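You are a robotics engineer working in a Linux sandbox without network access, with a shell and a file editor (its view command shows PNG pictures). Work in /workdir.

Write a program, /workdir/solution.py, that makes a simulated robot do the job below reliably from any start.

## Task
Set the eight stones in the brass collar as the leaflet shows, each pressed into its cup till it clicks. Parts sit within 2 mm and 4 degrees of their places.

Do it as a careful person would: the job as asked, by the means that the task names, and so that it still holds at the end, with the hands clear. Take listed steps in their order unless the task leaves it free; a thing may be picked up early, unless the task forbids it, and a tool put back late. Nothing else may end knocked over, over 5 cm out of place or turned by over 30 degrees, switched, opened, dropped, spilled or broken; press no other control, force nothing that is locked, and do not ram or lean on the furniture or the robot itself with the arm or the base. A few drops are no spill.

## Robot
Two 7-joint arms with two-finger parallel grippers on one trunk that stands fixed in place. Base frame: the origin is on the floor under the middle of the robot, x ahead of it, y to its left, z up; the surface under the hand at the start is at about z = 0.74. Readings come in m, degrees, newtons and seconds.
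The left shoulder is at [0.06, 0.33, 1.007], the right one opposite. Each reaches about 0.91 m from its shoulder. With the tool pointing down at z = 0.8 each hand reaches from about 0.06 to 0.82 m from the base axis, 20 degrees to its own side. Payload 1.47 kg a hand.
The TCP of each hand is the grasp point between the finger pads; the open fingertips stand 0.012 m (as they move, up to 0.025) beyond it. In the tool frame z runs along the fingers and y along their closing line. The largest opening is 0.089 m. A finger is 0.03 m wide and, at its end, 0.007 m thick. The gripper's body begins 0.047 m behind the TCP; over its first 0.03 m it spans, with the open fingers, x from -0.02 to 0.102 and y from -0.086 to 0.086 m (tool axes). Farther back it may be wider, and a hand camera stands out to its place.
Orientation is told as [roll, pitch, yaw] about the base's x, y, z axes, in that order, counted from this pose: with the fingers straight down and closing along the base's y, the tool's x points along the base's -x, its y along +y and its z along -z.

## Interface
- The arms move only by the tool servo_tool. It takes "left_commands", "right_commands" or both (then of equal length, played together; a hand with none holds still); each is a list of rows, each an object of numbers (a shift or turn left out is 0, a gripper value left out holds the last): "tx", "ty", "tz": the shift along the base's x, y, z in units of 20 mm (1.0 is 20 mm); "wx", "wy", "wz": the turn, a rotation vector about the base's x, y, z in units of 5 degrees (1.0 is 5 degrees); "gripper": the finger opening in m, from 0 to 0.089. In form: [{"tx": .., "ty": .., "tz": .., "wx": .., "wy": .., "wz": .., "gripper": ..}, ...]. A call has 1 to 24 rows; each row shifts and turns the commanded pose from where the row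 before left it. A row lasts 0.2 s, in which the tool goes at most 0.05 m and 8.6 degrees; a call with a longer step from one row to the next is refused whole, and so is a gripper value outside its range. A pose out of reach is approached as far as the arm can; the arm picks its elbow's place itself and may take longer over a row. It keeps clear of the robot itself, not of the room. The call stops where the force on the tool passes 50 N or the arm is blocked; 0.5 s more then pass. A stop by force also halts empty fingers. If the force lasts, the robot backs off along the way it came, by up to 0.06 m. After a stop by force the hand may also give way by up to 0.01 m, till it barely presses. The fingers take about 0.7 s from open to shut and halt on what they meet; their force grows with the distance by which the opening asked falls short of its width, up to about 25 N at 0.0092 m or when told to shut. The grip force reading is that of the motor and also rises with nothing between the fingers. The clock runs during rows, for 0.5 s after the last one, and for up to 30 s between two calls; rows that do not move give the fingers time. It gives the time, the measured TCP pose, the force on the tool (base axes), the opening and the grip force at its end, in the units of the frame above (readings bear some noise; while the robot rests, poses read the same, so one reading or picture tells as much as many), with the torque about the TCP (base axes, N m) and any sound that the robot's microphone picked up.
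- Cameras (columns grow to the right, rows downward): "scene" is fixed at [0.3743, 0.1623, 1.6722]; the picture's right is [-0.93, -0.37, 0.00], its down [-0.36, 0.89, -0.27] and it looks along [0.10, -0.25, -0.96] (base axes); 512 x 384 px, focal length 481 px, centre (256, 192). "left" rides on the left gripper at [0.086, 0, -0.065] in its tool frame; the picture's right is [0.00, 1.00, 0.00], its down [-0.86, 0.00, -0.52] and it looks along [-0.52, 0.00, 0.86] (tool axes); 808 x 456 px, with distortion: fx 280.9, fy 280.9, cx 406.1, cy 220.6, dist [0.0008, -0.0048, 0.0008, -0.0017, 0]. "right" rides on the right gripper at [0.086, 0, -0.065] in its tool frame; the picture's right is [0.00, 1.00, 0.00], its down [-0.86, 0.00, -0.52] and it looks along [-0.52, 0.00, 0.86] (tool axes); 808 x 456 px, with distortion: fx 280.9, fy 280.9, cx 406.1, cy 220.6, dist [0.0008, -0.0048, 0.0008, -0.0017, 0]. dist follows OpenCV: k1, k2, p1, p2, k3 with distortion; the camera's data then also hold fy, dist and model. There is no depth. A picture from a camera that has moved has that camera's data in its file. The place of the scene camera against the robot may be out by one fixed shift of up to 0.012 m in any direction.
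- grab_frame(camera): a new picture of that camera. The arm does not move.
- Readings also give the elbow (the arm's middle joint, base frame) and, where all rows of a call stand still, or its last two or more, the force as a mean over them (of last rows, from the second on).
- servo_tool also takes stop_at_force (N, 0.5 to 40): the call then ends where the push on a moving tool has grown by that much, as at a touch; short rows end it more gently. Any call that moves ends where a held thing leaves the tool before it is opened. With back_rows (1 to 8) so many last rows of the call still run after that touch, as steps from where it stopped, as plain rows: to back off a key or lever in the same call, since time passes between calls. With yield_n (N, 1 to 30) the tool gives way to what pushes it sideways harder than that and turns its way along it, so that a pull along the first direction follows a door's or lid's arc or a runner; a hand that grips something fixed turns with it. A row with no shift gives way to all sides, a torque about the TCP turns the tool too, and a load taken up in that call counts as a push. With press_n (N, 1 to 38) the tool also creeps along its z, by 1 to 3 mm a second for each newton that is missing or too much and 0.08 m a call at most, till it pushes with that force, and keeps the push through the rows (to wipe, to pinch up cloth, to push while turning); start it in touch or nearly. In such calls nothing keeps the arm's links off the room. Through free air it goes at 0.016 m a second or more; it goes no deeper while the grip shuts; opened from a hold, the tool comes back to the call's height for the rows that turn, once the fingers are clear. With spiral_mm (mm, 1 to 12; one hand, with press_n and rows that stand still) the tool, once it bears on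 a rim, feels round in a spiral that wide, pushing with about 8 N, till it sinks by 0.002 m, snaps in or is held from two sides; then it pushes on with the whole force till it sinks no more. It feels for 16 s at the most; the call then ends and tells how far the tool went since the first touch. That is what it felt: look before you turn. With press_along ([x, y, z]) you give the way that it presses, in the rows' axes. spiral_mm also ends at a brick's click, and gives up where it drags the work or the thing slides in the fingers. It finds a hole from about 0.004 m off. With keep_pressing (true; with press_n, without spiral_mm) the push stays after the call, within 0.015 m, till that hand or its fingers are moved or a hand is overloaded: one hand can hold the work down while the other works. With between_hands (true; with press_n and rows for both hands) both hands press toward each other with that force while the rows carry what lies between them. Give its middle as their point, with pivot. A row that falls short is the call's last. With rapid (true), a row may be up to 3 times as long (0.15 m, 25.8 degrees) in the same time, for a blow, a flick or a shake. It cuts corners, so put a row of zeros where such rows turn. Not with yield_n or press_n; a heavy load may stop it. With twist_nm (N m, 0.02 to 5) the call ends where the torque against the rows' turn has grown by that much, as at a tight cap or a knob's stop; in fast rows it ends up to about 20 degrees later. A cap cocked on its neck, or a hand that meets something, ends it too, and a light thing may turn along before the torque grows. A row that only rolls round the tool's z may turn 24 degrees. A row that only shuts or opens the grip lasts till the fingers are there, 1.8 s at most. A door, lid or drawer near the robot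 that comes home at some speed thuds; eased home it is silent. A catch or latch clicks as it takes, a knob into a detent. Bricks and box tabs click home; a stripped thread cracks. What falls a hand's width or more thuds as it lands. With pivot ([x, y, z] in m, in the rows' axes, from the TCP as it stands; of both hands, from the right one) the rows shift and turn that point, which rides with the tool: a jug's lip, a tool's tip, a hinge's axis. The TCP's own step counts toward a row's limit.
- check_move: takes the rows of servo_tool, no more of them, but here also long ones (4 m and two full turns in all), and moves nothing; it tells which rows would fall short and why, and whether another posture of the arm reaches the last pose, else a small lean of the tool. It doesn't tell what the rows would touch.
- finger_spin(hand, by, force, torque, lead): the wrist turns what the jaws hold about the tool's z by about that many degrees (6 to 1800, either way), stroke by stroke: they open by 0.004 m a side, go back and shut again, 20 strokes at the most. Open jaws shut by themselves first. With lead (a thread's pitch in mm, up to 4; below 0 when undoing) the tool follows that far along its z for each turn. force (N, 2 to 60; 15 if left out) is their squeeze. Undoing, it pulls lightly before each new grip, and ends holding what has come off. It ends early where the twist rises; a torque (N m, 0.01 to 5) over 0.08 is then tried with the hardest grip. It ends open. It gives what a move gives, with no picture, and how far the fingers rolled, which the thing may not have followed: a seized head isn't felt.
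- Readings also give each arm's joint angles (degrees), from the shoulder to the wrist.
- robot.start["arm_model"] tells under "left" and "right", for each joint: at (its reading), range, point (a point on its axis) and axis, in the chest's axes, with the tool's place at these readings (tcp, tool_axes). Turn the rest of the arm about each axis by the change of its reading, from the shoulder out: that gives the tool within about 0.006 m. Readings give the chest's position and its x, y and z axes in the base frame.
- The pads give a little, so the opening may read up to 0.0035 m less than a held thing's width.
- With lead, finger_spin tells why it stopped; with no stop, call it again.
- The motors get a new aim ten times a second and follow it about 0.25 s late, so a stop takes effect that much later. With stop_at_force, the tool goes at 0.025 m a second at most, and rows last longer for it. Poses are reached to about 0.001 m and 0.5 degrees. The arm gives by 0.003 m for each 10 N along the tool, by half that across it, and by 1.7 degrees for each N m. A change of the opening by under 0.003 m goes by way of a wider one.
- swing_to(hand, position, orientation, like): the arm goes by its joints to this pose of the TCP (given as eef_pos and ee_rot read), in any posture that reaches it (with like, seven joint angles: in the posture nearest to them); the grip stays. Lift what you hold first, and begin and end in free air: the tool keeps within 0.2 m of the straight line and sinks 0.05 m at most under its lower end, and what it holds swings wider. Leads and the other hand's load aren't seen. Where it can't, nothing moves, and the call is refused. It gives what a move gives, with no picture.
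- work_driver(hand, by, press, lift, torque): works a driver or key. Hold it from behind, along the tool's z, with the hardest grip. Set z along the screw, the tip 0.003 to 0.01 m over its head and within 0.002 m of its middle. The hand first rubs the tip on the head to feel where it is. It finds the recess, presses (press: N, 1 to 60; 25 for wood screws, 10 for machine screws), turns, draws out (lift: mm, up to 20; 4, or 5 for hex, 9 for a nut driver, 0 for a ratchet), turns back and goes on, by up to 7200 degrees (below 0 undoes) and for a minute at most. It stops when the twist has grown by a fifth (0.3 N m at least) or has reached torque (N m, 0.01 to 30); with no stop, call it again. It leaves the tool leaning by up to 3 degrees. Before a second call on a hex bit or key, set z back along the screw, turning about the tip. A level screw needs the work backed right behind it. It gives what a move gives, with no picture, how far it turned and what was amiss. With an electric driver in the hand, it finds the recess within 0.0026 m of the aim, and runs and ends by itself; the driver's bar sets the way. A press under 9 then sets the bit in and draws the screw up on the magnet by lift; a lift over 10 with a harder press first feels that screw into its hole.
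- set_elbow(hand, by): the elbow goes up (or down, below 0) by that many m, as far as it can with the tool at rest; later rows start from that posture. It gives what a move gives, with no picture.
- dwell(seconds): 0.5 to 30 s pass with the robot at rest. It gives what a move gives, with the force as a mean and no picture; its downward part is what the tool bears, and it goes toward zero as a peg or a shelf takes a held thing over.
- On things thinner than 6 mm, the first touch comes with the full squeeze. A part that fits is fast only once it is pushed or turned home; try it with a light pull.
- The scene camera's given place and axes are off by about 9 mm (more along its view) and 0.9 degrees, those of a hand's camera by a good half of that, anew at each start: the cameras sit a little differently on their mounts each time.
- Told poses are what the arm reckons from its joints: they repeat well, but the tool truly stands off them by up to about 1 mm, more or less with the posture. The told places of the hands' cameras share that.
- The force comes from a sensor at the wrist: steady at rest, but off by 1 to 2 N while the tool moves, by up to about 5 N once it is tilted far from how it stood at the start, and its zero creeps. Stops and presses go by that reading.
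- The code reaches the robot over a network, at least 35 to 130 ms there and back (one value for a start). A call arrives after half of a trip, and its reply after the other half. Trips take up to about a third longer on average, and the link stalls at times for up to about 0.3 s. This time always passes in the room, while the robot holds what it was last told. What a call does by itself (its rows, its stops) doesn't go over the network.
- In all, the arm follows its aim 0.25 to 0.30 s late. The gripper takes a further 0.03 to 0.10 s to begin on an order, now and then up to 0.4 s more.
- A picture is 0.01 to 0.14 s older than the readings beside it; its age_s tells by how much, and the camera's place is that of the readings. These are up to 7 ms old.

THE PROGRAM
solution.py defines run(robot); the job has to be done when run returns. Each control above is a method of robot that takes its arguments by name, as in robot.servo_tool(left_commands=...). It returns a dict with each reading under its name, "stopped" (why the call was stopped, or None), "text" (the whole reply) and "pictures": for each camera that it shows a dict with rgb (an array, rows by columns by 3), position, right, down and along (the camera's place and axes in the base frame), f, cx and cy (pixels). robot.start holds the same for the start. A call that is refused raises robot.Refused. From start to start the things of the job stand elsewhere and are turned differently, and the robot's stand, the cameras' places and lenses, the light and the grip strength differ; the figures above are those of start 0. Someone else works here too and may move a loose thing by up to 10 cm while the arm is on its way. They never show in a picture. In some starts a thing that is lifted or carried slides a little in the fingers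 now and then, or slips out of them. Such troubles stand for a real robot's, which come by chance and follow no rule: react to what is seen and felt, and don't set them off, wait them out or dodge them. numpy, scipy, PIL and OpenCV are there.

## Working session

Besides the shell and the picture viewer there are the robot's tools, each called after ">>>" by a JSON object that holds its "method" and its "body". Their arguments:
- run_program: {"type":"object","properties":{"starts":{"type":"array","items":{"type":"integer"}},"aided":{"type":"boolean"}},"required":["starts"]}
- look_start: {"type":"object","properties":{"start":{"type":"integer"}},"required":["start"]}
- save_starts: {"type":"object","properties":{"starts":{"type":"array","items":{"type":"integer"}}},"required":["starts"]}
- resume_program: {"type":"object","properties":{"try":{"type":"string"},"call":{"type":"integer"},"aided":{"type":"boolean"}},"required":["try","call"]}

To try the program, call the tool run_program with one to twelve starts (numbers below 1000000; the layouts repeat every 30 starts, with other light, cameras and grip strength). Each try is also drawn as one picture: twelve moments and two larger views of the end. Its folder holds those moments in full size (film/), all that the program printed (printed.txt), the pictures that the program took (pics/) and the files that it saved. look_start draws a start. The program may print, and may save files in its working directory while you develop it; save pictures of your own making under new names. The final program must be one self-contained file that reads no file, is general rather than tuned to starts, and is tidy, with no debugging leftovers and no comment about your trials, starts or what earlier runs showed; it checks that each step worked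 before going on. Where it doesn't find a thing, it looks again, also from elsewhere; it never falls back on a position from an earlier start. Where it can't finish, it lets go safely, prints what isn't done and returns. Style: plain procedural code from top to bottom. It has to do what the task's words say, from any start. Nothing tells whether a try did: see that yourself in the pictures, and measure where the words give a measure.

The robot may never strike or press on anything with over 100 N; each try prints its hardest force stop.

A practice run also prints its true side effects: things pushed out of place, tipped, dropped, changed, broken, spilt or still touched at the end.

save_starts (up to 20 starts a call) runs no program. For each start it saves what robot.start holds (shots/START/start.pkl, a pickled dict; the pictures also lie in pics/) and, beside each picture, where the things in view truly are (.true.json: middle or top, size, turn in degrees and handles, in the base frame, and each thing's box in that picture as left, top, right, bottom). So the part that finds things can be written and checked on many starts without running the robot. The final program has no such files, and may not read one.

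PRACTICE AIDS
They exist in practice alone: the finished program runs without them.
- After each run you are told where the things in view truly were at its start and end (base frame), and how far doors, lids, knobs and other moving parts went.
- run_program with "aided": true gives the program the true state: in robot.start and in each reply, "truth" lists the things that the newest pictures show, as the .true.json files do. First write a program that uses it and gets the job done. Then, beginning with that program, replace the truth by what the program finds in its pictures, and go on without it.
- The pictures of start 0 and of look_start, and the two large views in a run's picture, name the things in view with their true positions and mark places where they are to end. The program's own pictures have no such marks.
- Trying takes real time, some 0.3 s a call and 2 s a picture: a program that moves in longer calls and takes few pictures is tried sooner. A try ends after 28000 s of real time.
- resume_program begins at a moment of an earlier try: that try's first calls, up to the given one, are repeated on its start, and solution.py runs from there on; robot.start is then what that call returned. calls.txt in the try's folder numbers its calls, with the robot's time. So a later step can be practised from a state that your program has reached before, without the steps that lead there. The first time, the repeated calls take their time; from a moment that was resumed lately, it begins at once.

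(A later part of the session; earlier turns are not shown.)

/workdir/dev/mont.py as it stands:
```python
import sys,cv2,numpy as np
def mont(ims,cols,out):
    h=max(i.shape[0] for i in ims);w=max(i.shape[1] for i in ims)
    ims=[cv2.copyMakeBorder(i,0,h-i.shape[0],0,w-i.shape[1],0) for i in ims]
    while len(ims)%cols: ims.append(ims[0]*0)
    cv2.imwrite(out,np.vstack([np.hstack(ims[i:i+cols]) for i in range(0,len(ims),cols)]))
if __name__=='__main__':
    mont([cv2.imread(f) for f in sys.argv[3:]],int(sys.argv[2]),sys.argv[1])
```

View /workdir/dev/b.png

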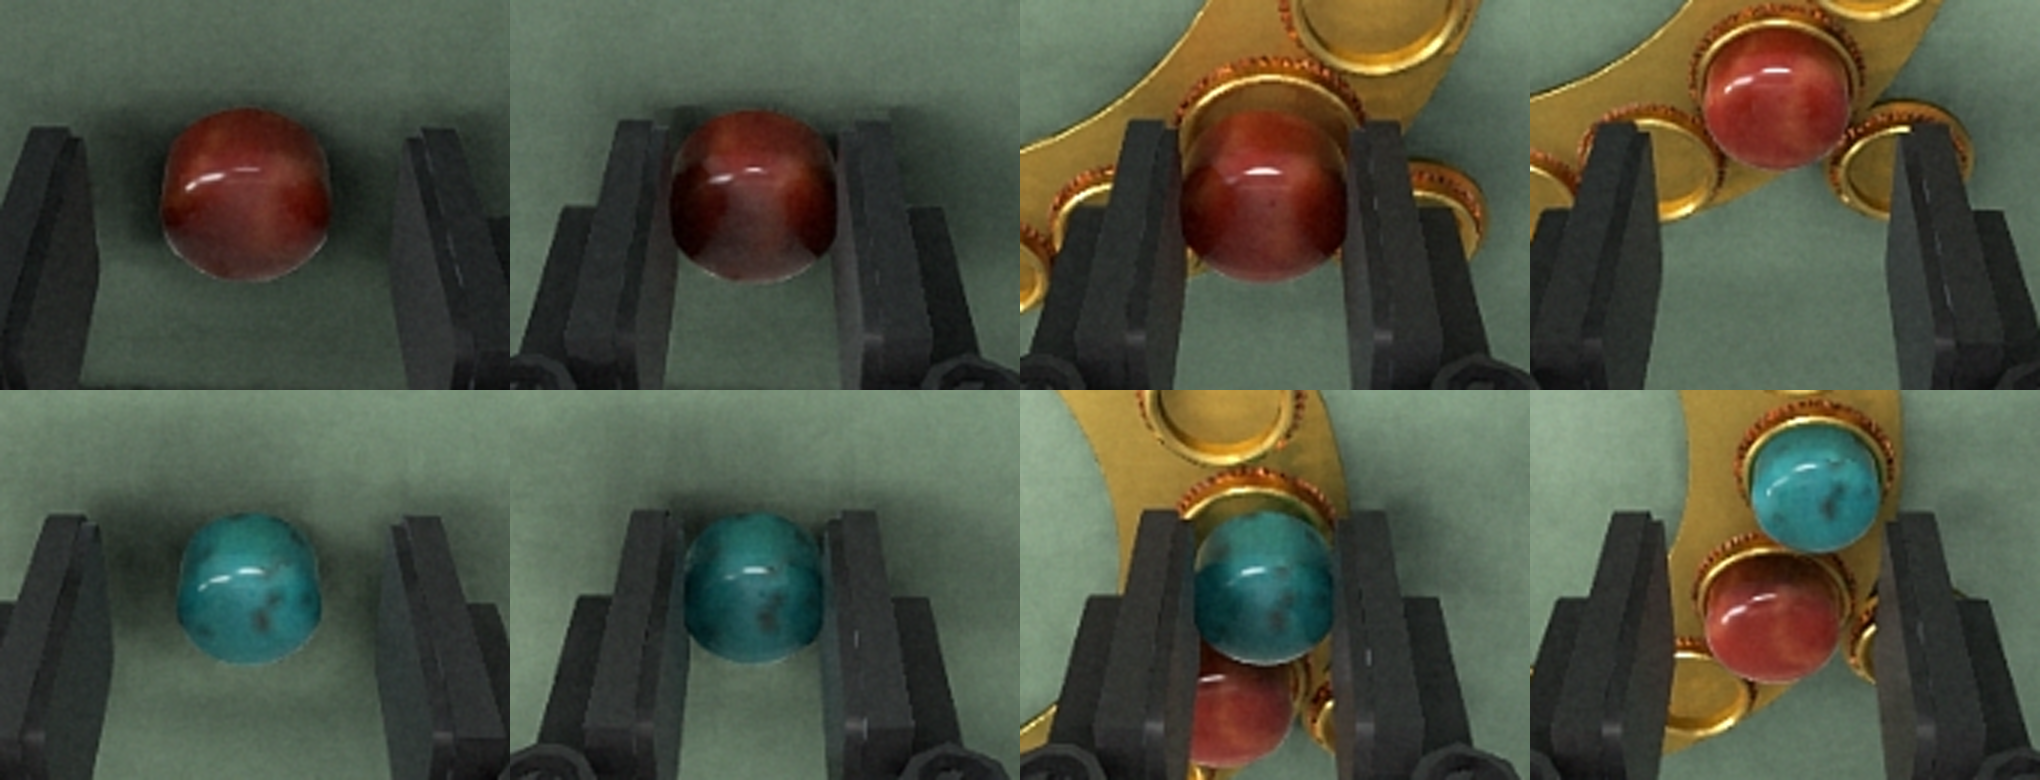

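```bash
cd /workdir/dev; cat > p1.py <<'E'
"""Set the eight stones in the brass collar, in the leaflet's order, each pressed in till it clicks.

Lengths are in metres and angles in degrees, in the base frame, unless a comment says otherwise.
"""
import itertools

import cv2
import numpy as np
from scipy.ndimage import gaussian_filter1d
from scipy.optimize import least_squares
from scipy.spatial.transform import Rotation

UP = np.array([0.0, 0.0, 1.0])
TABLE_Z = 0.74

# Pixel classes, and their hues as seen against the colour of the table.
OTHER, TABLE, PAPER, BRASS, RED, TEAL, PURPLE, GREEN, BLUE, UNSEEN = range(10)
HUES = {BRASS: (-85, -30), RED: (-30, 30), PURPLE: (42, 71), BLUE: (71, 122), TEAL: (135, 184), GREEN: (184, 235)}

# The kit. The collar's frame lies in the middle of its neck ring, with x toward the pendant.
NAME = {RED: "red", TEAL: "teal", PURPLE: "purple", GREEN: "green", BLUE: "blue"}
RADIUS = {RED: 0.013, TEAL: 0.011, PURPLE: 0.009, GREEN: 0.007, BLUE: 0.010}
STONE_WALL = 0.010
DOME_RISE = 0.42
CUPS = [(RED, 0.086, 0.0), (TEAL, 0.086, 21.56), (TEAL, 0.086, -21.56), (PURPLE, 0.086, 40.54),
        (PURPLE, 0.086, -40.54), (GREEN, 0.086, 56.56), (GREEN, 0.086, -56.56), (BLUE, 0.1181, 0.0)]
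PLATE_TOP = 0.002
RIM_TOP = 0.0056
NECK_RADIUS = 0.063
WIRE_RADIUS = 0.0018
PENDANT_RADIUS = 0.0152

# The leaflet on its stand. Its frame lies in the middle of its lower edge, with x to its back.
LEAFLET_HALF_WIDTH = 0.21
LEAFLET_HEIGHT = 0.265
LEAFLET_SLOPE = 0.53


# ---------------------------------------------------------------- geometry

def heading(angle):
    """Level unit vectors at these angles from the x axis."""
    angle = np.radians(angle)
    return np.stack([np.cos(angle), np.sin(angle), np.zeros_like(angle)], axis=-1)


def unit(vectors):
    return vectors / np.linalg.norm(vectors, axis=-1, keepdims=True)


def level_distance(a, b):
    return np.linalg.norm(np.asarray(a)[..., :2] - np.asarray(b)[..., :2], axis=-1)


def turned(points, angle):
    return np.asarray(points) @ np.array([heading(angle), heading(angle + 90.0), UP])


def to_base(place, points):
    """Points of a thing that lies on the table at place = (x, y, angle)."""
    return turned(points, place[2]) + [place[0], place[1], TABLE_Z]


def to_local(place, points):
    return turned(np.asarray(points) - [place[0], place[1], TABLE_Z], -place[2])


def cup_floor(cup):
    """The middle of a cup's floor in the collar's frame."""
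    _, distance, angle = CUPS[cup]
    return distance * heading(angle) + PLATE_TOP * UP


def plate_edge(angles):
    """The outer edge of the collar's plate."""
    square = np.radians(angles)[:, None] ** 2
    return (0.10364 - 0.00892 * square + 0.0026 * square ** 2) * heading(angles)


def plate_end(side):
    """One of the two short edges of the plate, from its outer edge to the neck ring."""
    return np.linspace([0.0415, 0.0805, 0.0], [0.0245, 0.0655, 0.0], 14) * [1.0, side, 1.0]


def collar_curves():
    """Points on the collar's outline and rims: place, tangent, thickness and cup (-1 on the outline)."""
    top = PLATE_TOP * UP
    curves = [(NECK_RADIUS * heading(np.linspace(60, -60, 44)) + top, 0.0, -1),
              (plate_edge(np.linspace(-55, -11, 24)) + top, 0.0, -1),
              (plate_edge(np.linspace(11, 55, 24)) + top, 0.0, -1),
              (plate_end(1) + top, 0.0, -1),
              (plate_end(-1)[::-1] + top, 0.0, -1),
              (cup_floor(7) + PENDANT_RADIUS * heading(np.linspace(-130, 130, 30)), 0.0, -1)]
    for first, last in ((76, 160), (160, 76), (200, 284), (284, 200)):
        curves.append((NECK_RADIUS * heading(np.linspace(first, last, 12)) + top, WIRE_RADIUS, -1))
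    for cup, (kind, _, _) in enumerate(CUPS):
        rim = (RADIUS[kind] + 0.0014) * heading(np.arange(0.0, 360.0, 18.0))
        curves.append((cup_floor(cup) + rim + 0.0031 * UP, 0.0, cup))
    return (np.vstack([points for points, _, _ in curves]),
            np.vstack([unit(np.gradient(points, axis=0, edge_order=2)) for points, _, _ in curves]),
            np.concatenate([np.full(len(points), thickness) for points, thickness, _ in curves]),
            np.concatenate([np.full(len(points), cup) for points, _, cup in curves]))


def stone_hull(kind):
    """Points on a stone's surface, counted from the middle of its flat foot."""
    radius = RADIUS[kind]
    dome = np.radians(np.arange(0.0, 91.0, 10.0))
    profile = [(radius, 0.0), *zip(radius * np.cos(dome), STONE_WALL + DOME_RISE * radius * np.sin(dome))]
    return np.vstack([r * heading(np.arange(0.0, 360.0, 7.5)) + z * UP for r, z in profile])


E
cat > p2.py <<'E'
# ---------------------------------------------------------------- pictures

def project(view, points):
    """Pixels of base-frame points; those behind the camera fall outside the picture."""
    local = (np.asarray(points) - view["origin"]) @ view["axes"].T
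    depth = np.maximum(local[..., 2], 1e-6)
    x, y = np.clip(local[..., 0] / depth, -2, 2), np.clip(local[..., 1] / depth, -1.5, 1.5)
    k1, k2, p1, p2, k3 = view["dist"]
    square = x * x + y * y
    gain = 1 + square * (k1 + square * (k2 + square * k3))
    bent = np.stack([x * gain + 2 * p1 * x * y + p2 * (square + 2 * x * x),
                     y * gain + 2 * p2 * x * y + p1 * (square + 2 * y * y)], axis=-1)
    return bent * view["focal"] + view["centre"]


def on_plane(view, pixel, z):
    """Where the ray through a pixel comes down to height z."""
    bent = ((np.asarray(pixel, float) - view["centre"]) / view["focal"]).reshape(1, 1, 2)
    ray = np.append(cv2.undistortPoints(bent, np.eye(3), view["dist"]), 1.0) @ view["axes"]
    return view["origin"] + ray * (z - view["origin"][2]) / min(ray[2], -1e-3)


def sample(image, pixels, method=cv2.INTER_LINEAR, border=0):
    pixels = np.asarray(pixels, np.float32)
    grid = pixels.reshape(-1, pixels.shape[-2], 2)
    values = cv2.remap(image, grid, None, method, borderValue=border)
    return values.reshape(pixels.shape[:-1] + image.shape[2:])


def labels_at(view, pixels):
    return sample(view["labels"], pixels, cv2.INTER_NEAREST, UNSEEN)


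def remounted(view, mount, lift=0.0):
    """The view with its camera shifted and turned (radians) in its own axes, and raised by lift."""
    return {**view, "origin": view["origin"] + mount[:3] @ view["axes"] + lift * UP,
            "axes": Rotation.from_rotvec(mount[3:]).as_matrix().T @ view["axes"]}


def table_grid(low, high, step, z=TABLE_Z):
    x, y = np.meshgrid(np.arange(low[0], high[0], step), np.arange(low[1], high[1], step))
    return np.stack([x, y, np.full_like(x, z)], axis=-1)


def table_colour(view, rgb):
    """The commonest greenish colour where the picture shows the table's plane in front of the robot."""
    colours = sample(rgb, project(view, table_grid((0.3, -0.45), (0.85, 0.45), 0.005))).reshape(-1, 3)
    colours = colours[colours[:, 1] > 0.3 * np.percentile(rgb[..., 1], 80)] + 1.0
    if len(colours) < 50:
        return np.median(rgb, axis=(0, 1)) + 1.0
    tints = np.log(colours[:, ::2] / colours[:, 1:2])
    trials = tints[::max(1, len(tints) // 200)]
    near = np.linalg.norm(tints - trials[:, None], axis=2) < 0.05
    greenish = np.where(2 * trials[:, 0] + trials[:, 1] < -0.15, 1.0, 0.2)
    return np.median(colours[near[np.argmax(near.sum(axis=1) * greenish)]], axis=0)


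def read_picture(picture):
    """A view: the camera's model, a class for each pixel and the colour planes that edges are found in."""
    left, _, right = np.linalg.svd([picture["right"], picture["down"], picture["along"]])
    view = {"origin": np.array(picture["position"], float), "axes": left @ right,
            "focal": np.array([picture["f"], picture.get("fy", picture["f"])]),
            "centre": np.array([picture["cx"], picture["cy"]]),
            "dist": np.array(picture.get("dist", np.zeros(5)), float)}
    rgb = cv2.GaussianBlur(np.asarray(picture["rgb"], np.float32), (0, 0), 0.7)
    balanced = (rgb / table_colour(view, rgb) + 0.05).astype(np.float32)
    light = balanced[..., 1]
    reddish, bluish = np.log(balanced[..., 0] / light), np.log(balanced[..., 2] / light)
    strength = np.hypot(reddish, bluish)
    hue = (np.degrees(np.arctan2(bluish, reddish)) + 110) % 360 - 110
    labels = np.full(light.shape, OTHER, np.uint8)
    labels[(strength < 0.17) & (reddish + bluish < 0.15) & (light > 0.33)] = TABLE
    labels[(strength < 0.36) & (reddish + bluish >= 0.15) & (light > 0.6)] = PAPER
    for kind, (low, high) in HUES.items():
        labels[(hue >= low) & (hue < high) & (strength > (0.24 if kind in (BRASS, TEAL, GREEN) else 0.42))] = kind
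    labels[(rgb[..., 0] > 235) & (rgb[..., 0] > 0.97 * rgb[..., 1]) & (labels <= PAPER)] = BRASS
    view.update(labels=labels, light=light, gold=reddish - bluish,
                chroma=np.ascontiguousarray(balanced[..., ::2] - light[..., None]))
    return view


def trace(view, pixels, normals, reach, inside, outside, is_rim=False):
    """Search along each normal for the step from an inside class to an outside one, or for a pale rim.

    Gives the pixels found and which of them count.
    """
    steps = np.arange(-reach - 4.0, reach + 4.1, 0.25)
    lines = pixels[:, None] + normals[:, None] * steps[:, None]
    before = labels_at(view, lines - 2 * normals[:, None])
    after = labels_at(view, lines + 2.5 * normals[:, None])
    slope = np.linalg.norm(gaussian_filter1d(sample(view["chroma"], lines), 2.5, axis=1, order=1), axis=2)
    valley = 12 * gaussian_filter1d(sample(view["gold"], lines), 4, axis=1, order=2, truncate=6, mode="nearest")
    is_rim = np.reshape(is_rim, (-1, 1))
    score = np.where(is_rim, valley, slope)
    fits = np.where(is_rim, np.isin(before, inside) & np.isin(after, [*inside, RED]),
                    np.isin(before, inside) & np.isin(after, outside))
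    peaks = (score >= np.roll(score, 1, axis=1)) & (score >= np.roll(score, -1, axis=1))
    score = score * (fits & peaks & (np.abs(steps) <= reach))
    return pixels + normals * steps[score.argmax(axis=1), None], score.max(axis=1) > 0.004


# ---------------------------------------------------------------- finding the collar

def collar_template(angle, step, half):
    """The collar from above: 1 on the brass and below 0 in a band round it."""
    def cells(points):
        return np.round((turned(points, angle)[:, :2] / step + half) * 16).astype(np.int32)

    mask = np.zeros((2 * half + 1, 2 * half + 1), np.uint8)
    plate = np.vstack([plate_edge(np.linspace(-58, 58, 30)), plate_end(1),
                       NECK_RADIUS * heading(np.linspace(68, -68, 30)), plate_end(-1)[::-1]])
    cv2.fillPoly(mask, [cells(plate)], 1, shift=4)
    cv2.fillPoly(mask, [cells(cup_floor(7) + PENDANT_RADIUS * heading(np.arange(0.0, 360.0, 20.0)))], 1, shift=4)
    for side in (1, -1):
        cv2.polylines(mask, [cells(NECK_RADIUS * heading(side * np.linspace(68, 166, 20)))], False, 1, shift=4)
    return (1.6 * mask - 0.6 * cv2.dilate(mask, np.ones((11, 11), np.uint8))).astype(np.float32)


def spot_collar(view):
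    """The place where the collar's shape best matches the brass in a view, or None."""
    step, half, low = 0.002, 74, np.array([0.05, -0.62])
    labels = labels_at(view, project(view, table_grid(low, (1.05, 0.62), step, TABLE_Z + PLATE_TOP)))
    evidence = (labels == BRASS).astype(np.float32) - (labels == TABLE)
    best, place = 0.0, None
    for angle in np.arange(0.0, 360.0, 4.0):
        template = collar_template(angle, step, half)
        _, score, _, corner = cv2.minMaxLoc(cv2.matchTemplate(evidence, template, cv2.TM_CCORR))
        if score > max(best, 0.25 * np.abs(template).sum()):
            best, place = score, np.array([*(low + (np.array(corner) + half) * step), angle])
    return place


def trace_collar(view, place, reach, filled):
    """Match the collar's curves in a view: their points in the collar's frame, pixels and normals."""
    points, tangents, thickness, cups = collar_curves()
    rays = unit(to_local(place, view["origin"]) - points)
    at_rim_height = points + rays * (RIM_TOP - PLATE_TOP) / rays[:, 2:]
    shown = ~np.isin(cups, filled) & ((cups < 0) | (reach <= 3))
    for cup, (kind, _, _) in enumerate(CUPS):
        shown &= (cups >= 0) | (level_distance(at_rim_height, cup_floor(cup)) > RADIUS[kind] + 0.0028)
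    points = points + thickness[:, None] * unit(np.cross(tangents, rays))
    pixels = project(view, to_base(place, points))
    along = project(view, to_base(place, points + 1e-4 * tangents)) - pixels
    normals = unit(along[:, ::-1] * [-1, 1] + 1e-12)
    pixels, found = trace(view, pixels, normals, reach, [BRASS], [TABLE], cups >= 0)
    return points[found & shown], pixels[found & shown], normals[found & shown]


def collar_misses(view, place, match):
    points, pixels, normals = match
    return ((project(view, to_base(place, points)) - pixels) * normals).sum(axis=1)


def fit_collar(views, place, filled, mount_doubt, reaches=(12, 6, 3, 2)):
    """Fit the collar's place, an error of the camera's mount and a small shift of each view.

    Gives None unless enough of the collar's edges are seen where the fit puts them.
    """
    doubt = np.concatenate([[0.05, 0.05, 30.0], mount_doubt, np.full(3 * len(views), 0.0002)])
    guess = np.concatenate([place, np.zeros(len(doubt) - 3)])

    def posed(values):
        return [remounted(view, values[3:9] + np.append(shift, np.zeros(3)))
                for view, shift in zip(views, values[9:].reshape(-1, 3))]

    def misses(scaled, matches):
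        values = guess + scaled * doubt
        return np.concatenate([collar_misses(view, values[:3], match) for view, match in zip(posed(values), matches)])

    def residuals(scaled, matches, width):
        miss = misses(scaled, matches)
        return np.append(miss / (1 + (miss / width) ** 2) ** 0.35, 0.7 * scaled)

    scaled = np.zeros(len(doubt))
    for reach in reaches:
        values = guess + scaled * doubt
        matches = [trace_collar(view, values[:3], reach, filled) for view in posed(values)]
        if sum(len(points) for points, _, _ in matches) < 50:
            return None
        scaled = least_squares(residuals, scaled, args=(matches, reach / 4), x_scale="jac", max_nfev=15).x
    values = guess + scaled * doubt
    miss = np.abs(misses(scaled, matches))
    if np.median(miss) > 0.5 or any(collar_doubt(view, values[:3]) > 0.03 for view in posed(values)):
        return None
    return {"place": values[:3], "mount": values[3:9], "views": posed(values), "edges": int((miss < 1).sum()),
            "miss": np.median(miss)}


def collar_doubt(view, place):
    """The share of the collar's plate and pendant at which the view shows bare table instead."""
    angles = np.linspace(-62, 62, 32)
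    points = np.vstack([0.070 * heading(angles), 0.080 * heading(angles), 0.090 * heading(0.9 * angles),
                        cup_floor(7) + 0.011 * heading(np.arange(0.0, 360.0, 15.0))])
    labels = labels_at(view, project(view, to_base(place, points + PLATE_TOP * UP)))
    return np.sum(labels == TABLE) / max(20, np.sum(labels != UNSEEN))


# ---------------------------------------------------------------- finding the stones

def spot_stones(view):
    """Patches of a stone's colour and size that lie on the table or the collar, as (kind, foot)."""
    stones = []
    for kind, radius in RADIUS.items():
        mask = cv2.morphologyEx((view["labels"] == kind).astype(np.uint8), cv2.MORPH_CLOSE, np.ones((3, 3), np.uint8))
        for contour in cv2.findContours(mask, cv2.RETR_EXTERNAL, cv2.CHAIN_APPROX_NONE)[0]:
            if cv2.contourArea(contour) < 12:
                continue
            patch = cv2.drawContours(np.zeros_like(mask), [contour], -1, 1, cv2.FILLED)
            depth = cv2.distanceTransform(patch, cv2.DIST_L2, 5)
            middle = np.argwhere(depth > 0.6 * depth.max()).mean(axis=0)[::-1]
            foot = on_plane(view, middle, TABLE_Z + 0.0065) - 0.0065 * UP
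            if not (0.2 < foot[0] < 0.95 and abs(foot[1]) < 0.55):
                continue
            outline = cv2.convexHull(project(view, foot + stone_hull(kind)).astype(np.float32))
            size = depth.max() / max(1.0, cv2.pointPolygonTest(outline, tuple(map(float, middle)), True))
            ring = labels_at(view, middle + 1.7 * (outline[:, 0] - middle))
            if 0.6 < size < 1.4 and np.isin(ring, [TABLE, BRASS]).mean() > 0.5 and (ring == PAPER).mean() < 0.3:
                stones.append((kind, foot))
    return stones


def fit_stone(views, kind, foot, axis=UP, freedom=(0.01, 0.01, 0.0, 0.0, 0.0), reaches=(8, 3)):
    """Fit a stone's outline. freedom: how far its foot may shift, and its axis lean (radians), from the guess."""
    hull = stone_hull(kind)
    normals = heading(np.arange(0.0, 360.0, 9.0))[:, :2]
    others = [label for label in range(UNSEEN) if label != kind]
    stance = Rotation.align_vectors([axis], [UP])[0]

    def posed(scaled):
        values = scaled * freedom
        return foot + values[:3], stance * Rotation.from_rotvec([values[3], values[4], 0.0])

    def outline(view, scaled):
        place, turn = posed(scaled)
        pixels = project(view, place + turn.apply(hull))
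        return pixels[np.argmax(pixels @ normals.T, axis=0)]

    def misses(scaled, matches):
        return np.concatenate([((outline(view, scaled) - pixels) * normals).sum(axis=1)[found]
                               for view, (pixels, found) in zip(views, matches)])

    def residuals(scaled, matches):
        miss = misses(scaled, matches)
        return np.append(miss / (1 + (miss / 0.7) ** 2) ** 0.3, 0.5 * scaled)

    scaled = np.zeros(5)
    for reach in reaches:
        matches = [trace(view, outline(view, scaled), normals, reach, [kind], others) for view in views]
        if min(found.mean() for _, found in matches) < 0.4:
            return None
        scaled = least_squares(residuals, scaled, args=(matches,), x_scale="jac", max_nfev=15).x
    place, turn = posed(scaled)
    miss = np.abs(misses(scaled, matches))
    return {"kind": kind, "foot": place, "axis": turn.apply(UP), "miss": float(np.mean(np.minimum(miss, 2.0))),
            "seen": np.sum(miss < 1.2) / (len(normals) * len(views))}


E
cat p1.py p2.py > core.py
cat > t1.py <<'E'
from core import *
import core,pickle,time
from mont import mont
np.set_printoptions(suppress=True,precision=2,linewidth=170)
L=pickle.load(open('../runs/004_start0/log.pkl','rb'))
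V=[read_picture(l['pic']) for l in L]
t=time.time();p=spot_collar(V[2]);print(p,time.time()-t)
t=time.time();F=fit_collar(V[2:11],p,[],[.005]*3+[.01]*3,(14,10,6,3,2));print(time.time()-t,F['place']*[1000,1000,1],F['mount']*1000,F['edges'],F['miss'])
P0,T,TH,C=collar_curves();D=[[] for _ in P0]
for v in F['views']:
    m=trace_collar(v,F['place'],3,[]);r=collar_misses(v,F['place'],m)
    for pt,n,ri in zip(m[0],m[2],r):
        rays=unit(to_local(F['place'],v['origin'])-P0);PP=P0+TH[:,None]*unit(np.cross(T,rays))
        i=np.argmin(np.linalg.norm(PP-pt,axis=1));N=np.cross(T[i],UP)
        sc=(project(v,to_base(F['place'],pt+N*.001))-project(v,to_base(F['place'],pt)))@n
        D[i].append(-ri/sc)
d=np.array([np.median(x) if x else np.nan for x in D]);k=0
for n in (44,24,24,14,14,30,12,12,12,12,20,20): print(d[k:k+n]);k+=n
# stones
W=[remounted(v,F['mount']) for v in V]
for i in (2,8,10,11,12): print(i,[(NAME[k],(f*1000).round(1)[:2].tolist()) for k,f in spot_stones(W[i])])
S=[(W[i],k,f) for i in range(2,14) for k,f in spot_stones(W[i]) if np.linalg.norm(f-W[i]['origin'])<.23]
print(len(S))
for wall,rise,ch in [(.010,.42,0),(.009,.5,0),(.008,.6,0),(.009,.5,.0005),(.010,.42,.0005),(.010,.42,.001),(.009,.5,.001)]:
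    def hull(kind):
        radius=RADIUS[kind];dome=np.radians(np.arange(0.,91,10))
        profile=[(radius-ch,0),(radius,ch),*zip(radius*np.cos(dome),wall+(.01+.42*radius-wall)*np.sin(dome))]
        return np.vstack([r*heading(np.arange(0.,360,7.5))+z*UP for r,z in profile])
    core.stone_hull=hull
    R=[fit_stone([v],k,f) for v,k,f in S];print(wall,ch,np.median([r['miss'] for r in R if r]),np.mean([r['seen'] for r in R if r]))
E
python3 t1.py
```

```text
[ 0.44 -0.08 48.  ] 0.513329029083252
3.744237184524536 [437.26 -83.88  49.22] [ 1.39  0.67 -9.32  4.14  5.84  1.54] 2473 0.23999319425854654
[ 0.16  0.14  0.    0.    0.    0.   -0.14 -0.12 -0.09  0.    0.    0.    0.    0.    0.    0.    0.    0.    0.    0.   -0.12  0.    0.    0.   -0.13  0.    0.    0.
  0.    0.   -0.12  0.    0.    0.    0.    0.    0.    0.    0.    0.    0.    0.11  0.    0.06]
[-0.1   0.08  0.07  0.    0.06  0.    0.13  0.    0.15  0.18  0.    0.    0.    0.    0.    0.    0.    0.    0.    0.    0.14  0.15  0.15  0.17]
[ 0.17  0.12  0.    0.    0.    0.    0.    0.   -0.12 -0.1  -0.16 -0.1  -0.05  0.    0.    0.07  0.    0.08  0.04  0.17 -0.08  0.   -0.16 -0.2 ]
[ nan  nan  nan 1.85 1.85 1.76 1.76 1.76 1.75 1.75 1.67 1.3  1.17 1.17]
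[1.11 1.21 1.42 1.65 1.8  1.88 2.01 1.81 1.79 1.57 1.69  nan  nan  nan]
[0.   0.   0.14 0.   0.   0.   0.12 0.08 0.19 0.15 0.   0.07 0.   0.17 0.   0.   0.   0.17 0.13 0.   0.17 0.1  0.   0.15 0.   0.   0.   0.   0.   0.  ]
[1.05 1.09 1.3  1.04 0.67 0.57 0.55 0.66 0.53 0.63 0.5  0.37]
[-0.34 -0.19 -0.44 -0.67 -0.47 -0.44 -0.57 -0.6  -0.65 -0.53 -0.62 -0.58]
[0.09 0.2  0.15 0.   0.17 0.24 0.35 0.57 0.7  0.79 0.81 0.87]
[-0.89 -0.93 -0.73 -0.73 -0.55 -0.5  -0.5  -0.56 -0.48 -0.35 -0.28 -0.27]
[-0.16 -0.16 -0.12  0.    0.11  0.    0.12  0.    0.    0.    0.11  0.    0.    0.    0.18  0.   -0.13  0.    0.   -0.14]
[ 0.    0.    0.    0.    0.    0.    0.    0.   -0.1   0.    0.    0.    0.    0.1   0.1   0.    0.    0.13  0.14  0.  ]
2 [('teal', [640.0, -10.4]), ('teal', [478.3, -244.8]), ('purple', [583.9, 261.8]), ('purple', [423.7, -213.0]), ('green', [597.8, 163.7]), ('blue', [665.6, 62.3])]
8 [('red', [656.9, -181.2]), ('teal', [641.0, -10.5]), ('purple', [422.8, -215.1])]
10 [('teal', [478.1, -246.5]), ('purple', [423.0, -214.2]), ('green', [598.5, 163.9]), ('green', [354.2, 156.1])]
11 [('red', [659.7, -180.1]), ('red', [509.7, -515.9]), ('teal', [646.0, -7.0]), ('teal', [480.0, -248.5]), ('purple', [425.0, -215.6]), ('blue', [673.2, 68.7])]
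12 [('teal', [647.3, -5.4]), ('teal', [479.6, -248.5]), ('purple', [424.8, -215.6]), ('blue', [675.0, 71.7])]
8
0.01 0 0.591804657169888 0.9625
0.009 0 0.3048093847499979 0.9906250000000001
0.008 0 0.2563218103772958 0.984375
0.009 0.0005 0.2502926614024289 0.9875
0.01 0.0005 0.4591244184615169 0.984375
0.01 0.001 0.349126516811648 0.9875
0.009 0.001 0.2593430568108933 0.9624999999999999
```

```bash
cd /workdir/dev; cat > t2.py <<'E'
from core import *
import core,pickle,time
from mont import mont
np.set_printoptions(suppress=True,precision=2,linewidth=170)
L=pickle.load(open('../runs/004_start0/log.pkl','rb'));L2=pickle.load(open('../runs/005_start0/log.pkl','rb'))
V=[read_picture(l['pic']) for l in L]
F=fit_collar(V[2:11],[.437,-.084,49],[],[.005]*3+[.01]*3,(14,10,6,3,2))
X=np.arange(.015,.065,.0001);Y=np.arange(.05,.09,.0001);G=np.stack([*np.meshgrid(X,Y),np.full((len(Y),len(X)),.002)],-1)
acc=[]
for v,l in zip(F['views'],L[2:11]):
    for s in(1,-1):
        u=project(v,to_base(F['place'],G*[1,s,1]));im=sample(l['pic']['rgb'],u,cv2.INTER_CUBIC)
        if (im.sum(2)>100).all():acc.append(im)
im=np.median(acc,0).astype(np.uint8);m=(im[...,0]>im[...,1]*1.06)
for x in range(18,60,2): 
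    c=np.where(m[:,int((x-15)*10)])[0];print(x,50+c.max()/10,end=' | ')
print()
W=[remounted(v,F['mount']) for v in V]+[remounted(read_picture(L2[i]['pic']),F['mount']) for i in (0,1,6,7)];LL=L+[L2[i] for i in (0,1,6,7)]
S=[(W[i],k,f,i) for i in [*range(2,15),21,22,23,24] for k,f in spot_stones(W[i]) if np.linalg.norm(f-W[i]['origin'])<.29 and f[1]>-.4 and level_distance(f,[.48,-.01])>.05]
print(len(S),[NAME[s[1]] for s in S])
def mk(p):
    def hull(kind):
        w0,w1,h0,h1,ch,dr=np.array(p)
        radius=RADIUS[kind]*1000;dome=np.radians(np.arange(0.,91,10));wall=w0+w1*(radius-10);H=h0+h1*(radius-10);radius+=dr
        profile=[(radius-ch,0),(radius,ch),*zip(radius*np.cos(dome),wall+(H-wall)*np.sin(dome))]
        return np.vstack([r*heading(np.arange(0.,360,7.5))+z*UP for r,z in profile])/1000
    return hull
p=np.array([8.5,0,14.2,.42,.3,0]);N=heading(np.arange(0.,360,9))[:,:2]
core.stone_hull=mk(p)
R=[fit_stone([v],k,f) for v,k,f,i in S]
def ol(v,k,f,p):
    px=project(v,f+mk(p)(k));return px[np.argmax(px@N.T,0)]
M=[trace(s[0],ol(s[0],s[1],r['foot'],p),N,3,[s[1]],[0,1,2,3]) for s,r in zip(S,R)]
def f(x): return np.concatenate([((ol(s[0],s[1],r['foot']+[*x[6+2*j:8+2*j]/1000,0],x[:6])-m[0])*N).sum(1)[m[1]] for j,(s,r,m) in enumerate(zip(S,R,M))])
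r=least_squares(f,np.r_[p,np.zeros(2*len(S))],loss='soft_l1',f_scale=.4,max_nfev=12);print(r.x[:6],np.mean(abs(r.fun)))
ims=[cv2.resize(im[...,::-1],(300,240))]
for j,(s,rr) in enumerate(zip(S,R)):
    o=ol(s[0],s[1],rr['foot']+[*r.x[6+2*j:8+2*j]/1000,0],r.x[:6]);c=o.mean(0);k=200/np.ptp(o,axis=0).max()
    im=cv2.warpAffine(LL[s[3]]['pic']['rgb'][...,::-1].copy(),np.array([[k,0,120-k*c[0]],[0,k,120-k*c[1]]]),(240,240),flags=cv2.INTER_CUBIC)
    for u in o: cv2.circle(im,tuple(np.round((u-c)*k+120).astype(int)),1,(255,255,255),-1)
    ims.append(im)
mont(ims[:15],5,'a.png')
E
python3 t2.py
```

```text
numpy/_core/fromnumeric.py:3860: RuntimeWarning: Mean of empty slice.
  return _methods._mean(a, axis=axis, dtype=dtype,
numpy/_core/_methods.py:144: RuntimeWarning: invalid value encountered in scalar divide
  ret = ret.dtype.type(ret / rcount)
/workdir/dev/t2.py:14: RuntimeWarning: invalid value encountered in cast
  im=np.median(acc,0).astype(np.uint8);m=(im[...,0]>im[...,1]*1.06)
Traceback (most recent call last):
  File "/workdir/dev/t2.py", line 14, in <module>
    im=np.median(acc,0).astype(np.uint8);m=(im[...,0]>im[...,1]*1.06)
                                            ~~^^^^^^^
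IndexError: invalid index to scalar variable.
```

View /workdir/dev/a.png

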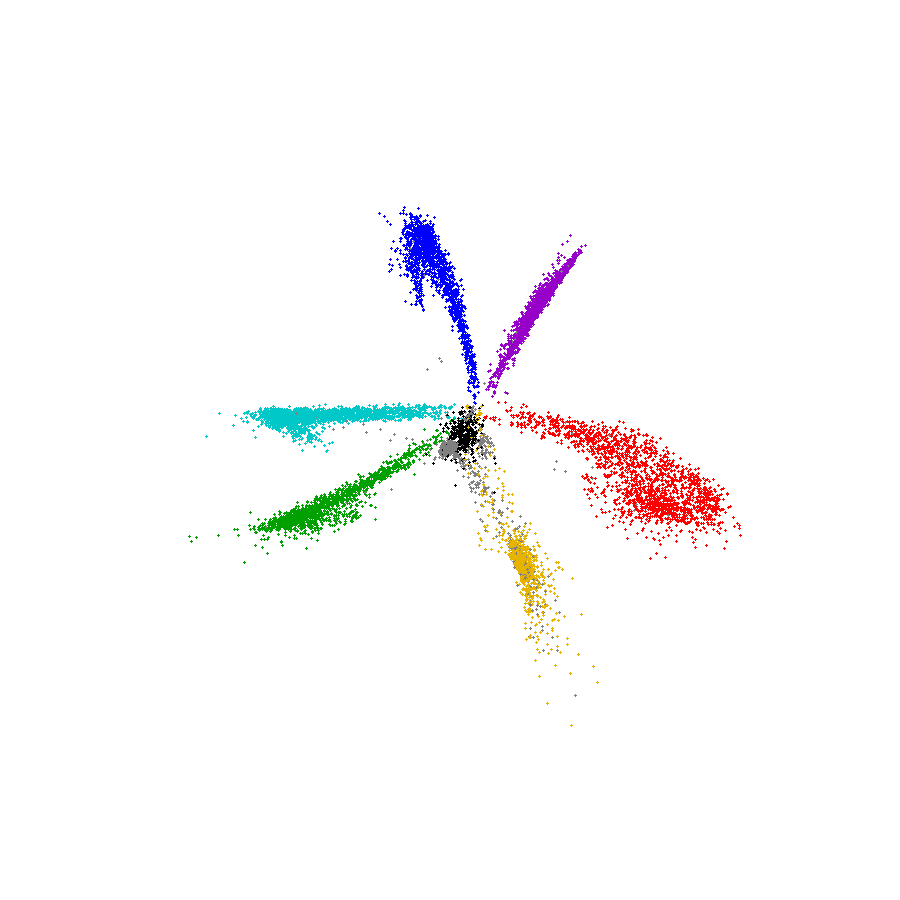

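```bash
cd /workdir/dev; python3 - <<'E'
s=open('p1.py').read()
s=s.replace("""# Pixel classes, and their hues as seen against the colour of the table.""","""# Pixel classes and their hues. A tint is (log red/green, log blue/green), counted from the table's.""")
s=s.replace("HUES = {BRASS: (-85, -30), RED: (-30, 30), PURPLE: (42, 71), BLUE: (71, 122), TEAL: (135, 184), GREEN: (184, 235)}","HUES = {BRASS: (-100, -47), RED: (-47, 15), PURPLE: (30, 79), BLUE: (79, 140), TEAL: (160, 195), GREEN: (195, 228)}\nWHITE_TINT = (0.14, 0.21)")
open('p1.py','w').write(s)
s=open('p2.py').read()
a=s.index("    strength = np.hypot(reddish, bluish)");b=s.index("    labels[(rgb[..., 0] > 235)")
s=s[:a]+'''    from_table = np.hypot(reddish, bluish)
    from_white = np.hypot(reddish - WHITE_TINT[0], bluish - WHITE_TINT[1])
    hue = (np.degrees(np.arctan2(bluish - WHITE_TINT[1], reddish - WHITE_TINT[0])) + 120) % 360 - 120
    labels = np.full(light.shape, OTHER, np.uint8)
    labels[(from_table < np.minimum(0.2, from_white)) & (light > 0.33)] = TABLE
    labels[(from_white < np.minimum(0.22, from_table)) & (light > 0.6)] = PAPER
    for kind, (low, high) in HUES.items():
        labels[(hue >= low) & (hue < high) & (from_table > 0.24) & (from_white > 0.26)] = kind
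'''+s[b:]
open('p2.py','w').write(s)
E
cat p1.py p2.py > core.py; rm a.png; sed -i 's/if (im.sum(2)>100).all()/if (im.astype(int).sum(2)>160).mean()>.95/' t2.py; python3 t2.py
```

```text
18 63.3 | 20 62.8 | 22 63.7 | 24 66.2 | 26 67.9 | 28 70.1 | 30 72.1 | 32 74.0 | 34 75.7 | 36 77.4 | 38 79.4 | 40 80.9 | 42 81.7 | 44 82.1 | 46 83.1 | 48 83.1 | 50 82.4 | 52 81.8 | 54 80.8 | 56 79.7 | 58 78.6 | 
34 ['teal', 'purple', 'teal', 'green', 'blue', 'teal', 'green', 'green', 'blue', 'teal', 'blue', 'teal', 'purple', 'blue', 'teal', 'purple', 'teal', 'purple', 'teal', 'purple', 'teal', 'purple', 'teal', 'purple', 'teal', 'purple', 'red', 'teal', 'red', 'teal', 'teal', 'purple', 'teal', 'purple']
[ 9.89  0.01 14.36  0.48  0.59 -0.21] 0.24880845137300697
```

View /workdir/dev/a.png

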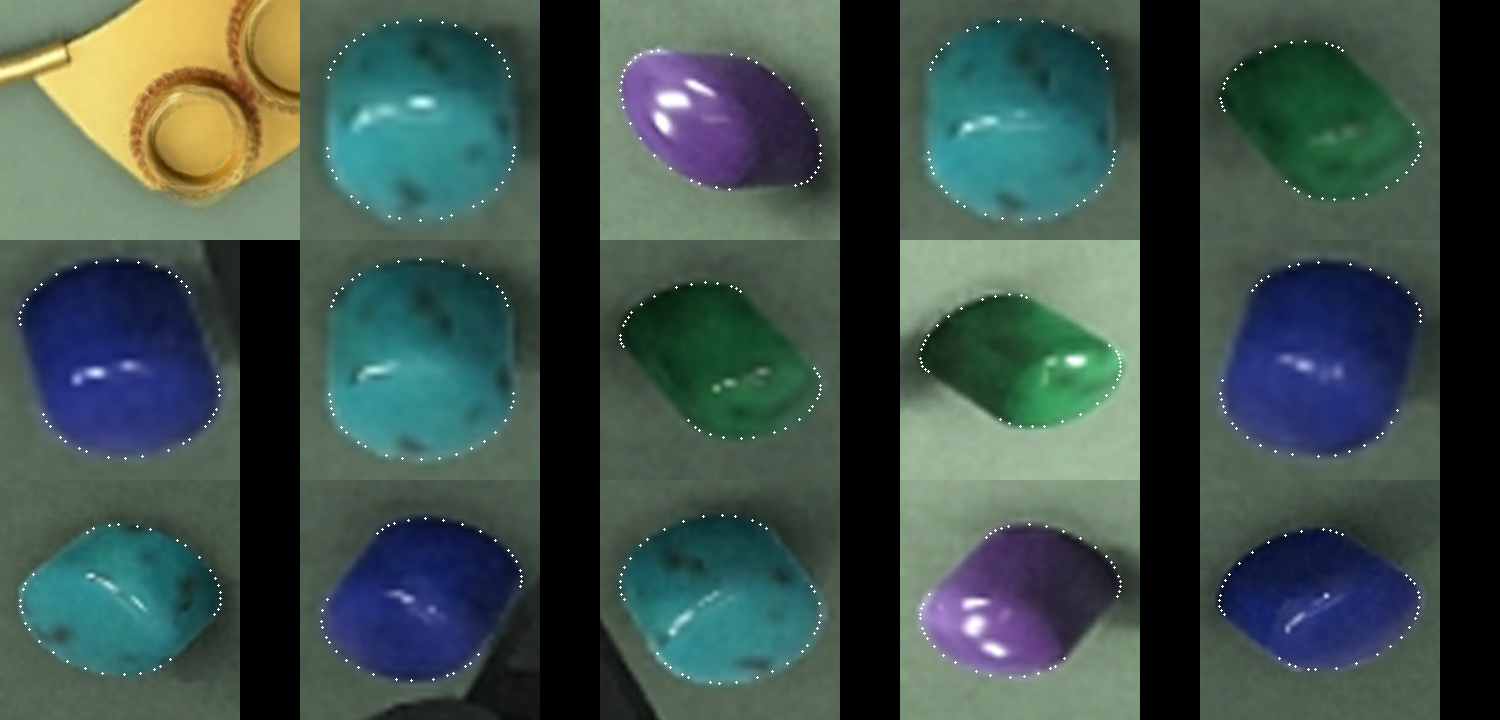

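```bash
cd /workdir/dev; python3 - <<'E'
s=open('p1.py').read()
s=s.replace("[0.0415, 0.0805, 0.0], [0.0245, 0.0655, 0.0], 14","[0.038, 0.0794, 0.0], [0.024, 0.0664, 0.0], 14")
s=s.replace("curves.append((NECK_RADIUS * heading(np.linspace(first, last, 12))","curves.append(((NECK_RADIUS + 0.0006) * heading(np.linspace(first, last, 12))")
s=s.replace("""    radius = RADIUS[kind]
    dome""","""    radius = RADIUS[kind] - 0.0002
    dome""")
s=s.replace("""    profile = [(radius, 0.0), *zip(radius * np.cos(dome), STONE_WALL + DOME_RISE * radius * np.sin(dome))]""","""    profile = [(radius - 0.0006, 0.0), (radius, 0.0006),
               *zip(radius * np.cos(dome), STONE_WALL + DOME_RISE * RADIUS[kind] * np.sin(dome))]""")
s=s.replace("""LEAFLET_SLOPE = 0.53
""","""LEAFLET_SLOPE = 0.53

# The robot. A hand's pose is (x, y, z, yaw, tilt): the tool is tilted about its closing line, then turned.
SIDE = {"left": 1.0, "right": -1.0}
SHOULDER = np.array([0.06, 0.33, 1.007])
WRIST_BACK = 0.247
WRIST_OFFSET = 0.076
WRIST_REACH = (0.17, 0.636)
REST_POSE = np.array([0.33, 0.33, 1.06, 20.0, 0.0])
FINGER_END = 0.0255
FINGER_HALF_WIDTH = 0.015
FINGER_THICKNESS = 0.0075
WIDE_OPEN = 0.088
# Balls (x, y, z, radius in the tool's frame) that cover the fingers, knuckles, camera and wrist.
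HAND_BALLS = np.array([[0.0, 0.02, 0.012, 0.02], [0.0, -0.02, 0.012, 0.02], [0.0, 0.045, -0.04, 0.03],
                       [0.0, -0.045, -0.04, 0.03], [0.09, 0.0, -0.07, 0.028], [0.0, 0.0, -0.11, 0.07],
                       [0.0, 0.0, -0.19, 0.06], [0.0, 0.0, -0.26, 0.07]])

# Grips: the tool's tilt, the stone's place across the fingers, the fingers' height over its foot, a price.
SETTING_GRIPS = [(0.0, 0.0, 0.005, 0.0), (0.0, 0.007, 0.005, 0.5), (0.0, -0.007, 0.005, 0.5),
                 (8.0, 0.007, 0.0046, 1.2), (-8.0, -0.007, 0.0046, 1.2),
                 (15.0, 0.008, 0.0043, 3.0), (-15.0, -0.008, 0.0043, 3.0)]
FETCHING_GRIPS = [(0.0, 0.0, 0.003, 0.0), (0.0, 0.008, 0.003, 0.5), (0.0, -0.008, 0.003, 0.5),
                  (12.0, 0.005, 0.002, 0.5), (-12.0, -0.005, 0.002, 0.5), (22.0, 0.006, 0.002, 1.0),
                  (-22.0, -0.006, 0.002, 1.0), (30.0, 0.007, 0.002, 2.0), (-35.0, -0.008, 0.002, 3.0)]
CARRY_HEIGHT = 0.028
PICK_GAP = 0.016
RELEASE_GAP = 0.005
""")
open('p1.py','w').write(s)
s=open('p2.py').read()
s=s.replace('''def spot_stones(view):''','''def spot_stones(view, collar):''')
s=s.replace('''            if 0.6 < size < 1.4 and np.isin(ring, [TABLE, BRASS]).mean() > 0.5 and (ring == PAPER).mean() < 0.3:
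''','''            at_collar = collar is not None and level_distance(foot, collar) < 0.14
            ground = np.isin(ring, [TABLE, BRASS, *RADIUS] if at_collar else [TABLE]).mean()
            compact = at_collar or cv2.contourArea(contour) < 1.8 * cv2.contourArea(outline)
            if 0.6 < size < 1.45 and compact and ground > 0.5 and np.mean(ring == UNSEEN) < 0.25:
''')
s=s.replace('''def fit_stone(views, kind, foot, axis=UP, freedom=(0.01, 0.01, 0.0, 0.0, 0.0), reaches=(8, 3)):
    """Fit a stone's outline. freedom: how far its foot may shift, and its axis lean (radians), from the guess."""
    hull = stone_hull(kind)
''','''def fit_stone(views, kind, foot, axis=UP, freedom=(0.01, 0.01, 0.0, 0.0, 0.0), reaches=(8, 3), sunk=0.0):
    """Fit a stone's outline, or give None. The lowest part, up to sunk, is hidden in a cup.

    freedom tells how far its foot may shift, and its axis lean (radians), from the guess.
    """
    hull = np.maximum(stone_hull(kind), [-1.0, -1.0, sunk])
''')
s+='''# ---------------------------------------------------------------- finding the leaflet

def spot_leaflet(views):
    """The place at which the leaflet's sheet covers paper and has bare table round its lower part, or None."""
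    across = np.linspace(-1.0, 1.0, 9) * (LEAFLET_HALF_WIDTH - 0.008)
    sheet = [(z * LEAFLET_SLOPE, y, z) for y in across for z in (0.007, 0.02, 0.06, 0.12)]
    around = [(x, y, 0.0) for y in across for x in (-0.008, -0.025)]
    around += [(z * LEAFLET_SLOPE, side * (LEAFLET_HALF_WIDTH + out), z)
               for side in (1, -1) for out in (0.01, 0.03) for z in (0.004, 0.02, 0.06, 0.12)]
    points = np.array(sheet + around)
    weights = np.append(np.ones(len(sheet)), -np.ones(len(around))) / len(points)
    place, best = np.array([0.72, 0.03, 0.0]), 0.0
    for span, counts in (((0.24, 0.32, 28.0), (33, 23, 15)), ((0.018, 0.04, 4.0), (10, 13, 7))):
        xs, ys, angles = (middle + np.linspace(-half, half, count) for middle, half, count in zip(place, span, counts))
        shifts = np.array(list(itertools.product(xs, ys, [TABLE_Z])))
        for angle in angles:
            labels = np.array([labels_at(view, project(view, shifts[:, None] + turned(points, angle))) for view in views])
            paper, table = (labels == PAPER).sum(axis=0), (labels == TABLE).sum(axis=0)
            scores = (paper - table) / (paper + table + 0.2) @ weights
            if scores.max() > best:
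                place, best = np.append(shifts[scores.argmax(), :2], angle), scores.max()
    note('leaflet', place, best)  # DEV
    return place if best > 0.35 else None


def leaflet_distance(leaflet, points):
    """How far points lie outside the leaflet and its stand."""
    x, y, z = np.moveaxis(to_local(leaflet, points), -1, 0)
    return np.maximum.reduce([(z * LEAFLET_SLOPE - x) / np.hypot(1.0, LEAFLET_SLOPE),
                              np.abs(y) - LEAFLET_HALF_WIDTH, z - LEAFLET_HEIGHT])


'''
open('p2.py','w').write(s)
E
cat p1.py p2.py > core.py; echo "def note(*a): pass" >> core.py
cat > t3.py <<'E'
from core import *
import core,pickle,time,json
from mont import mont
np.set_printoptions(suppress=True,precision=0,linewidth=170)
sc=[];core.note=lambda *a:sc.append(a[-1])
ims=[]
for s in range(30):
    st=pickle.load(open(f'../shots/{s}/start.pkl','rb'));T={}
    for c in ['scene','left','right']:
        for t in json.load(open(f'../shots/{s}/pics/000_{c}.true.json'))['things']: T[(t['name'],tuple(t['centre']))]=t
    T=list(T.values());V=[read_picture(st['pictures'][c]) for c in('left','right','scene')]
    t=[t for t in T if 'collar' in t['name']][0];C=np.r_[(t['centre']-.034*heading(t['yaw']-90))[:2],t['yaw']-90]
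    out=f'{s} '
    for v in V:
        p=spot_collar(v)
        out+='None ' if p is None else f'{level_distance(p,C)*1000:.0f}/{(p[2]-C[2]+180)%360-180:.0f} '
    lf=spot_leaflet(V);t=[t for t in T if 'leaflet' in t['name']];out+=f' leaf {sc[-1]:.2f} '
    if t and lf is not None: t=t[0];out+=str((lf-np.r_[(t['centre']-.0965*heading(t['yaw']+90))[:2],t['yaw']+90])*[1000,1000,1])
    D=[(k,f,i) for i,v in enumerate(V) for k,f in spot_stones(v,C) if leaflet_distance(lf,f)>0];S=[t for t in T if 'stone' in t['name']]
    out+=' miss '+str([t['name'][:5] for t in S if not any(NAME[k] in t['name'] and level_distance(f,t['centre'])<.03 and i<2 for k,f,i in D)])
    out+=' false '+str([(NAME[k],i,f[:2].round(2).tolist()) for k,f,i in D if not any(NAME[k] in t['name'] and level_distance(f,t['centre'])<(.03 if i<2 else .08) for t in S)])
    print(out)
    if s%5==0 and lf is not None:
        im=st['pictures']['right']['rgb'][...,::-1].copy()
        cv2.polylines(im,[project(V[1],to_base(lf,[[.14,-.21,.265],[0,-.21,0],[0,.21,0],[.14,.21,.265]])).astype(np.int32)],True,(0,0,255),2)
        pal=np.array([(0,0,0),(90,110,90),(255,255,255),(0,190,240),(0,0,255),(220,220,0),(200,0,150),(0,200,0),(255,0,0)],np.uint8)
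        ims.append(cv2.resize((im*.4+pal[V[1]['labels']]*.6).astype(np.uint8),None,fx=.6,fy=.6,interpolation=cv2.INTER_AREA))
mont(ims,3,'a.png')
E
time python3 t3.py
```

```text
0 8/-2 8/-2 4/-2  leaf 0.84  miss [] false [('red', 1, [0.91, 0.43])]
1 6/-1 4/-1 39/-1  leaf 0.65  miss [] false []
2 11/-1 6/-1 13/-1  leaf 0.77  miss [] false [('red', 0, [0.89, 0.43]), ('red', 1, [0.88, 0.42])]
3 7/1 9/1 36/1  leaf 0.71 [ 2. -2.  1.] miss [] false [('red', 0, [0.85, 0.39]), ('red', 1, [0.85, 0.38])]
4 9/-1 3/3 6/-1  leaf 0.85 [-2.  0.  1.] miss [] false [('red', 0, [0.83, 0.38]), ('red', 1, [0.85, 0.4]), ('red', 2, [0.84, 0.39])]
5 8/1 7/1 32/-3  leaf 0.62 [16. 11.  1.] miss [] false []
6 6/0 4/0 4/0  leaf 0.83 [-5. -5. -0.] miss [] false []
7 8/0 15/0 37/0  leaf 0.74 [-4. -2. -1.] miss [] false [('red', 0, [0.94, 0.33])]
8 1/-2 1/-2 16/2  leaf 0.81 [-5. -7.  1.] miss [] false []
9 6/2 3/2 14/-2  leaf 0.80  miss [] false []
10 19/1 5/1 16/1  leaf 0.68  miss [] false []
11 9/2 4/2 12/2  leaf 0.71 [ 3. -0. -2.] miss [] false []
12 5/2 4/-2 19/2  leaf 0.84  miss [] false []
13 11/-2 4/-2 21/2  leaf 0.80 [ 9. -1. -0.] miss [] false [('red', 0, [0.91, 0.38])]
14 13/1 7/1 28/1  leaf 0.72  miss [] false []
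15 2/1 6/1 20/1  leaf 0.67  miss [] false []
16 6/0 4/0 26/0  leaf 0.78 [ 0. -5.  1.] miss [] false [('red', 0, [0.9, 0.38]), ('red', 1, [0.92, 0.41])]
17 6/1 12/1 39/1  leaf 0.69  miss [] false []
18 2/0 5/0 423/76  leaf 0.74 [-4. -6. -1.] miss [] false []
19 1/2 9/2 16/2  leaf 0.78 [ 7. 27. -0.] miss ['green'] false [('red', 2, [0.84, 0.4])]
20 11/0 12/0 17/0  leaf 0.81 [-7. -7.  1.] miss [] false [('red', 1, [0.94, 0.47]), ('red', 2, [0.93, 0.48])]
21 8/0 2/0 11/0  leaf 0.78 [-2. -0. -1.] miss [] false [('red', 0, [0.88, 0.42]), ('red', 1, [0.88, 0.42])]
22 177/108 8/0 18/0  leaf 0.73 [2. 2. 1.] miss [] false [('red', 1, [0.86, 0.44])]
23 13/2 3/-2 8/-2  leaf 0.80  miss [] false []
24 7/0 10/0 28/0  leaf 0.72 [ 3. -5.  1.] miss [] false []
25 3/-1 3/-1 17/-1  leaf 0.82  miss [] false []
26 2/-1 8/-1 16/-1  leaf 0.88 [-6.  3. -1.] miss [] false [('red', 0, [0.95, 0.48])]
27 14/-1 10/-1 36/-1  leaf 0.72  miss [] false [('red', 1, [0.94, 0.43])]
28 12/-1 16/-1 18/-1  leaf 0.71 [-8.  8.  0.] miss [] false [('red', 0, [0.91, 0.48]), ('red', 1, [0.93, 0.52]), ('red', 2, [0.87, 0.48])]
29 10/2 4/2 11/-2  leaf 0.79 [14.  5.  0.] miss [] false [('red', 0, [0.87, 0.49]), ('red', 1, [0.85, 0.5])]
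real	1m13.654s
user	1m9.977s
sys	0m3.017s
```

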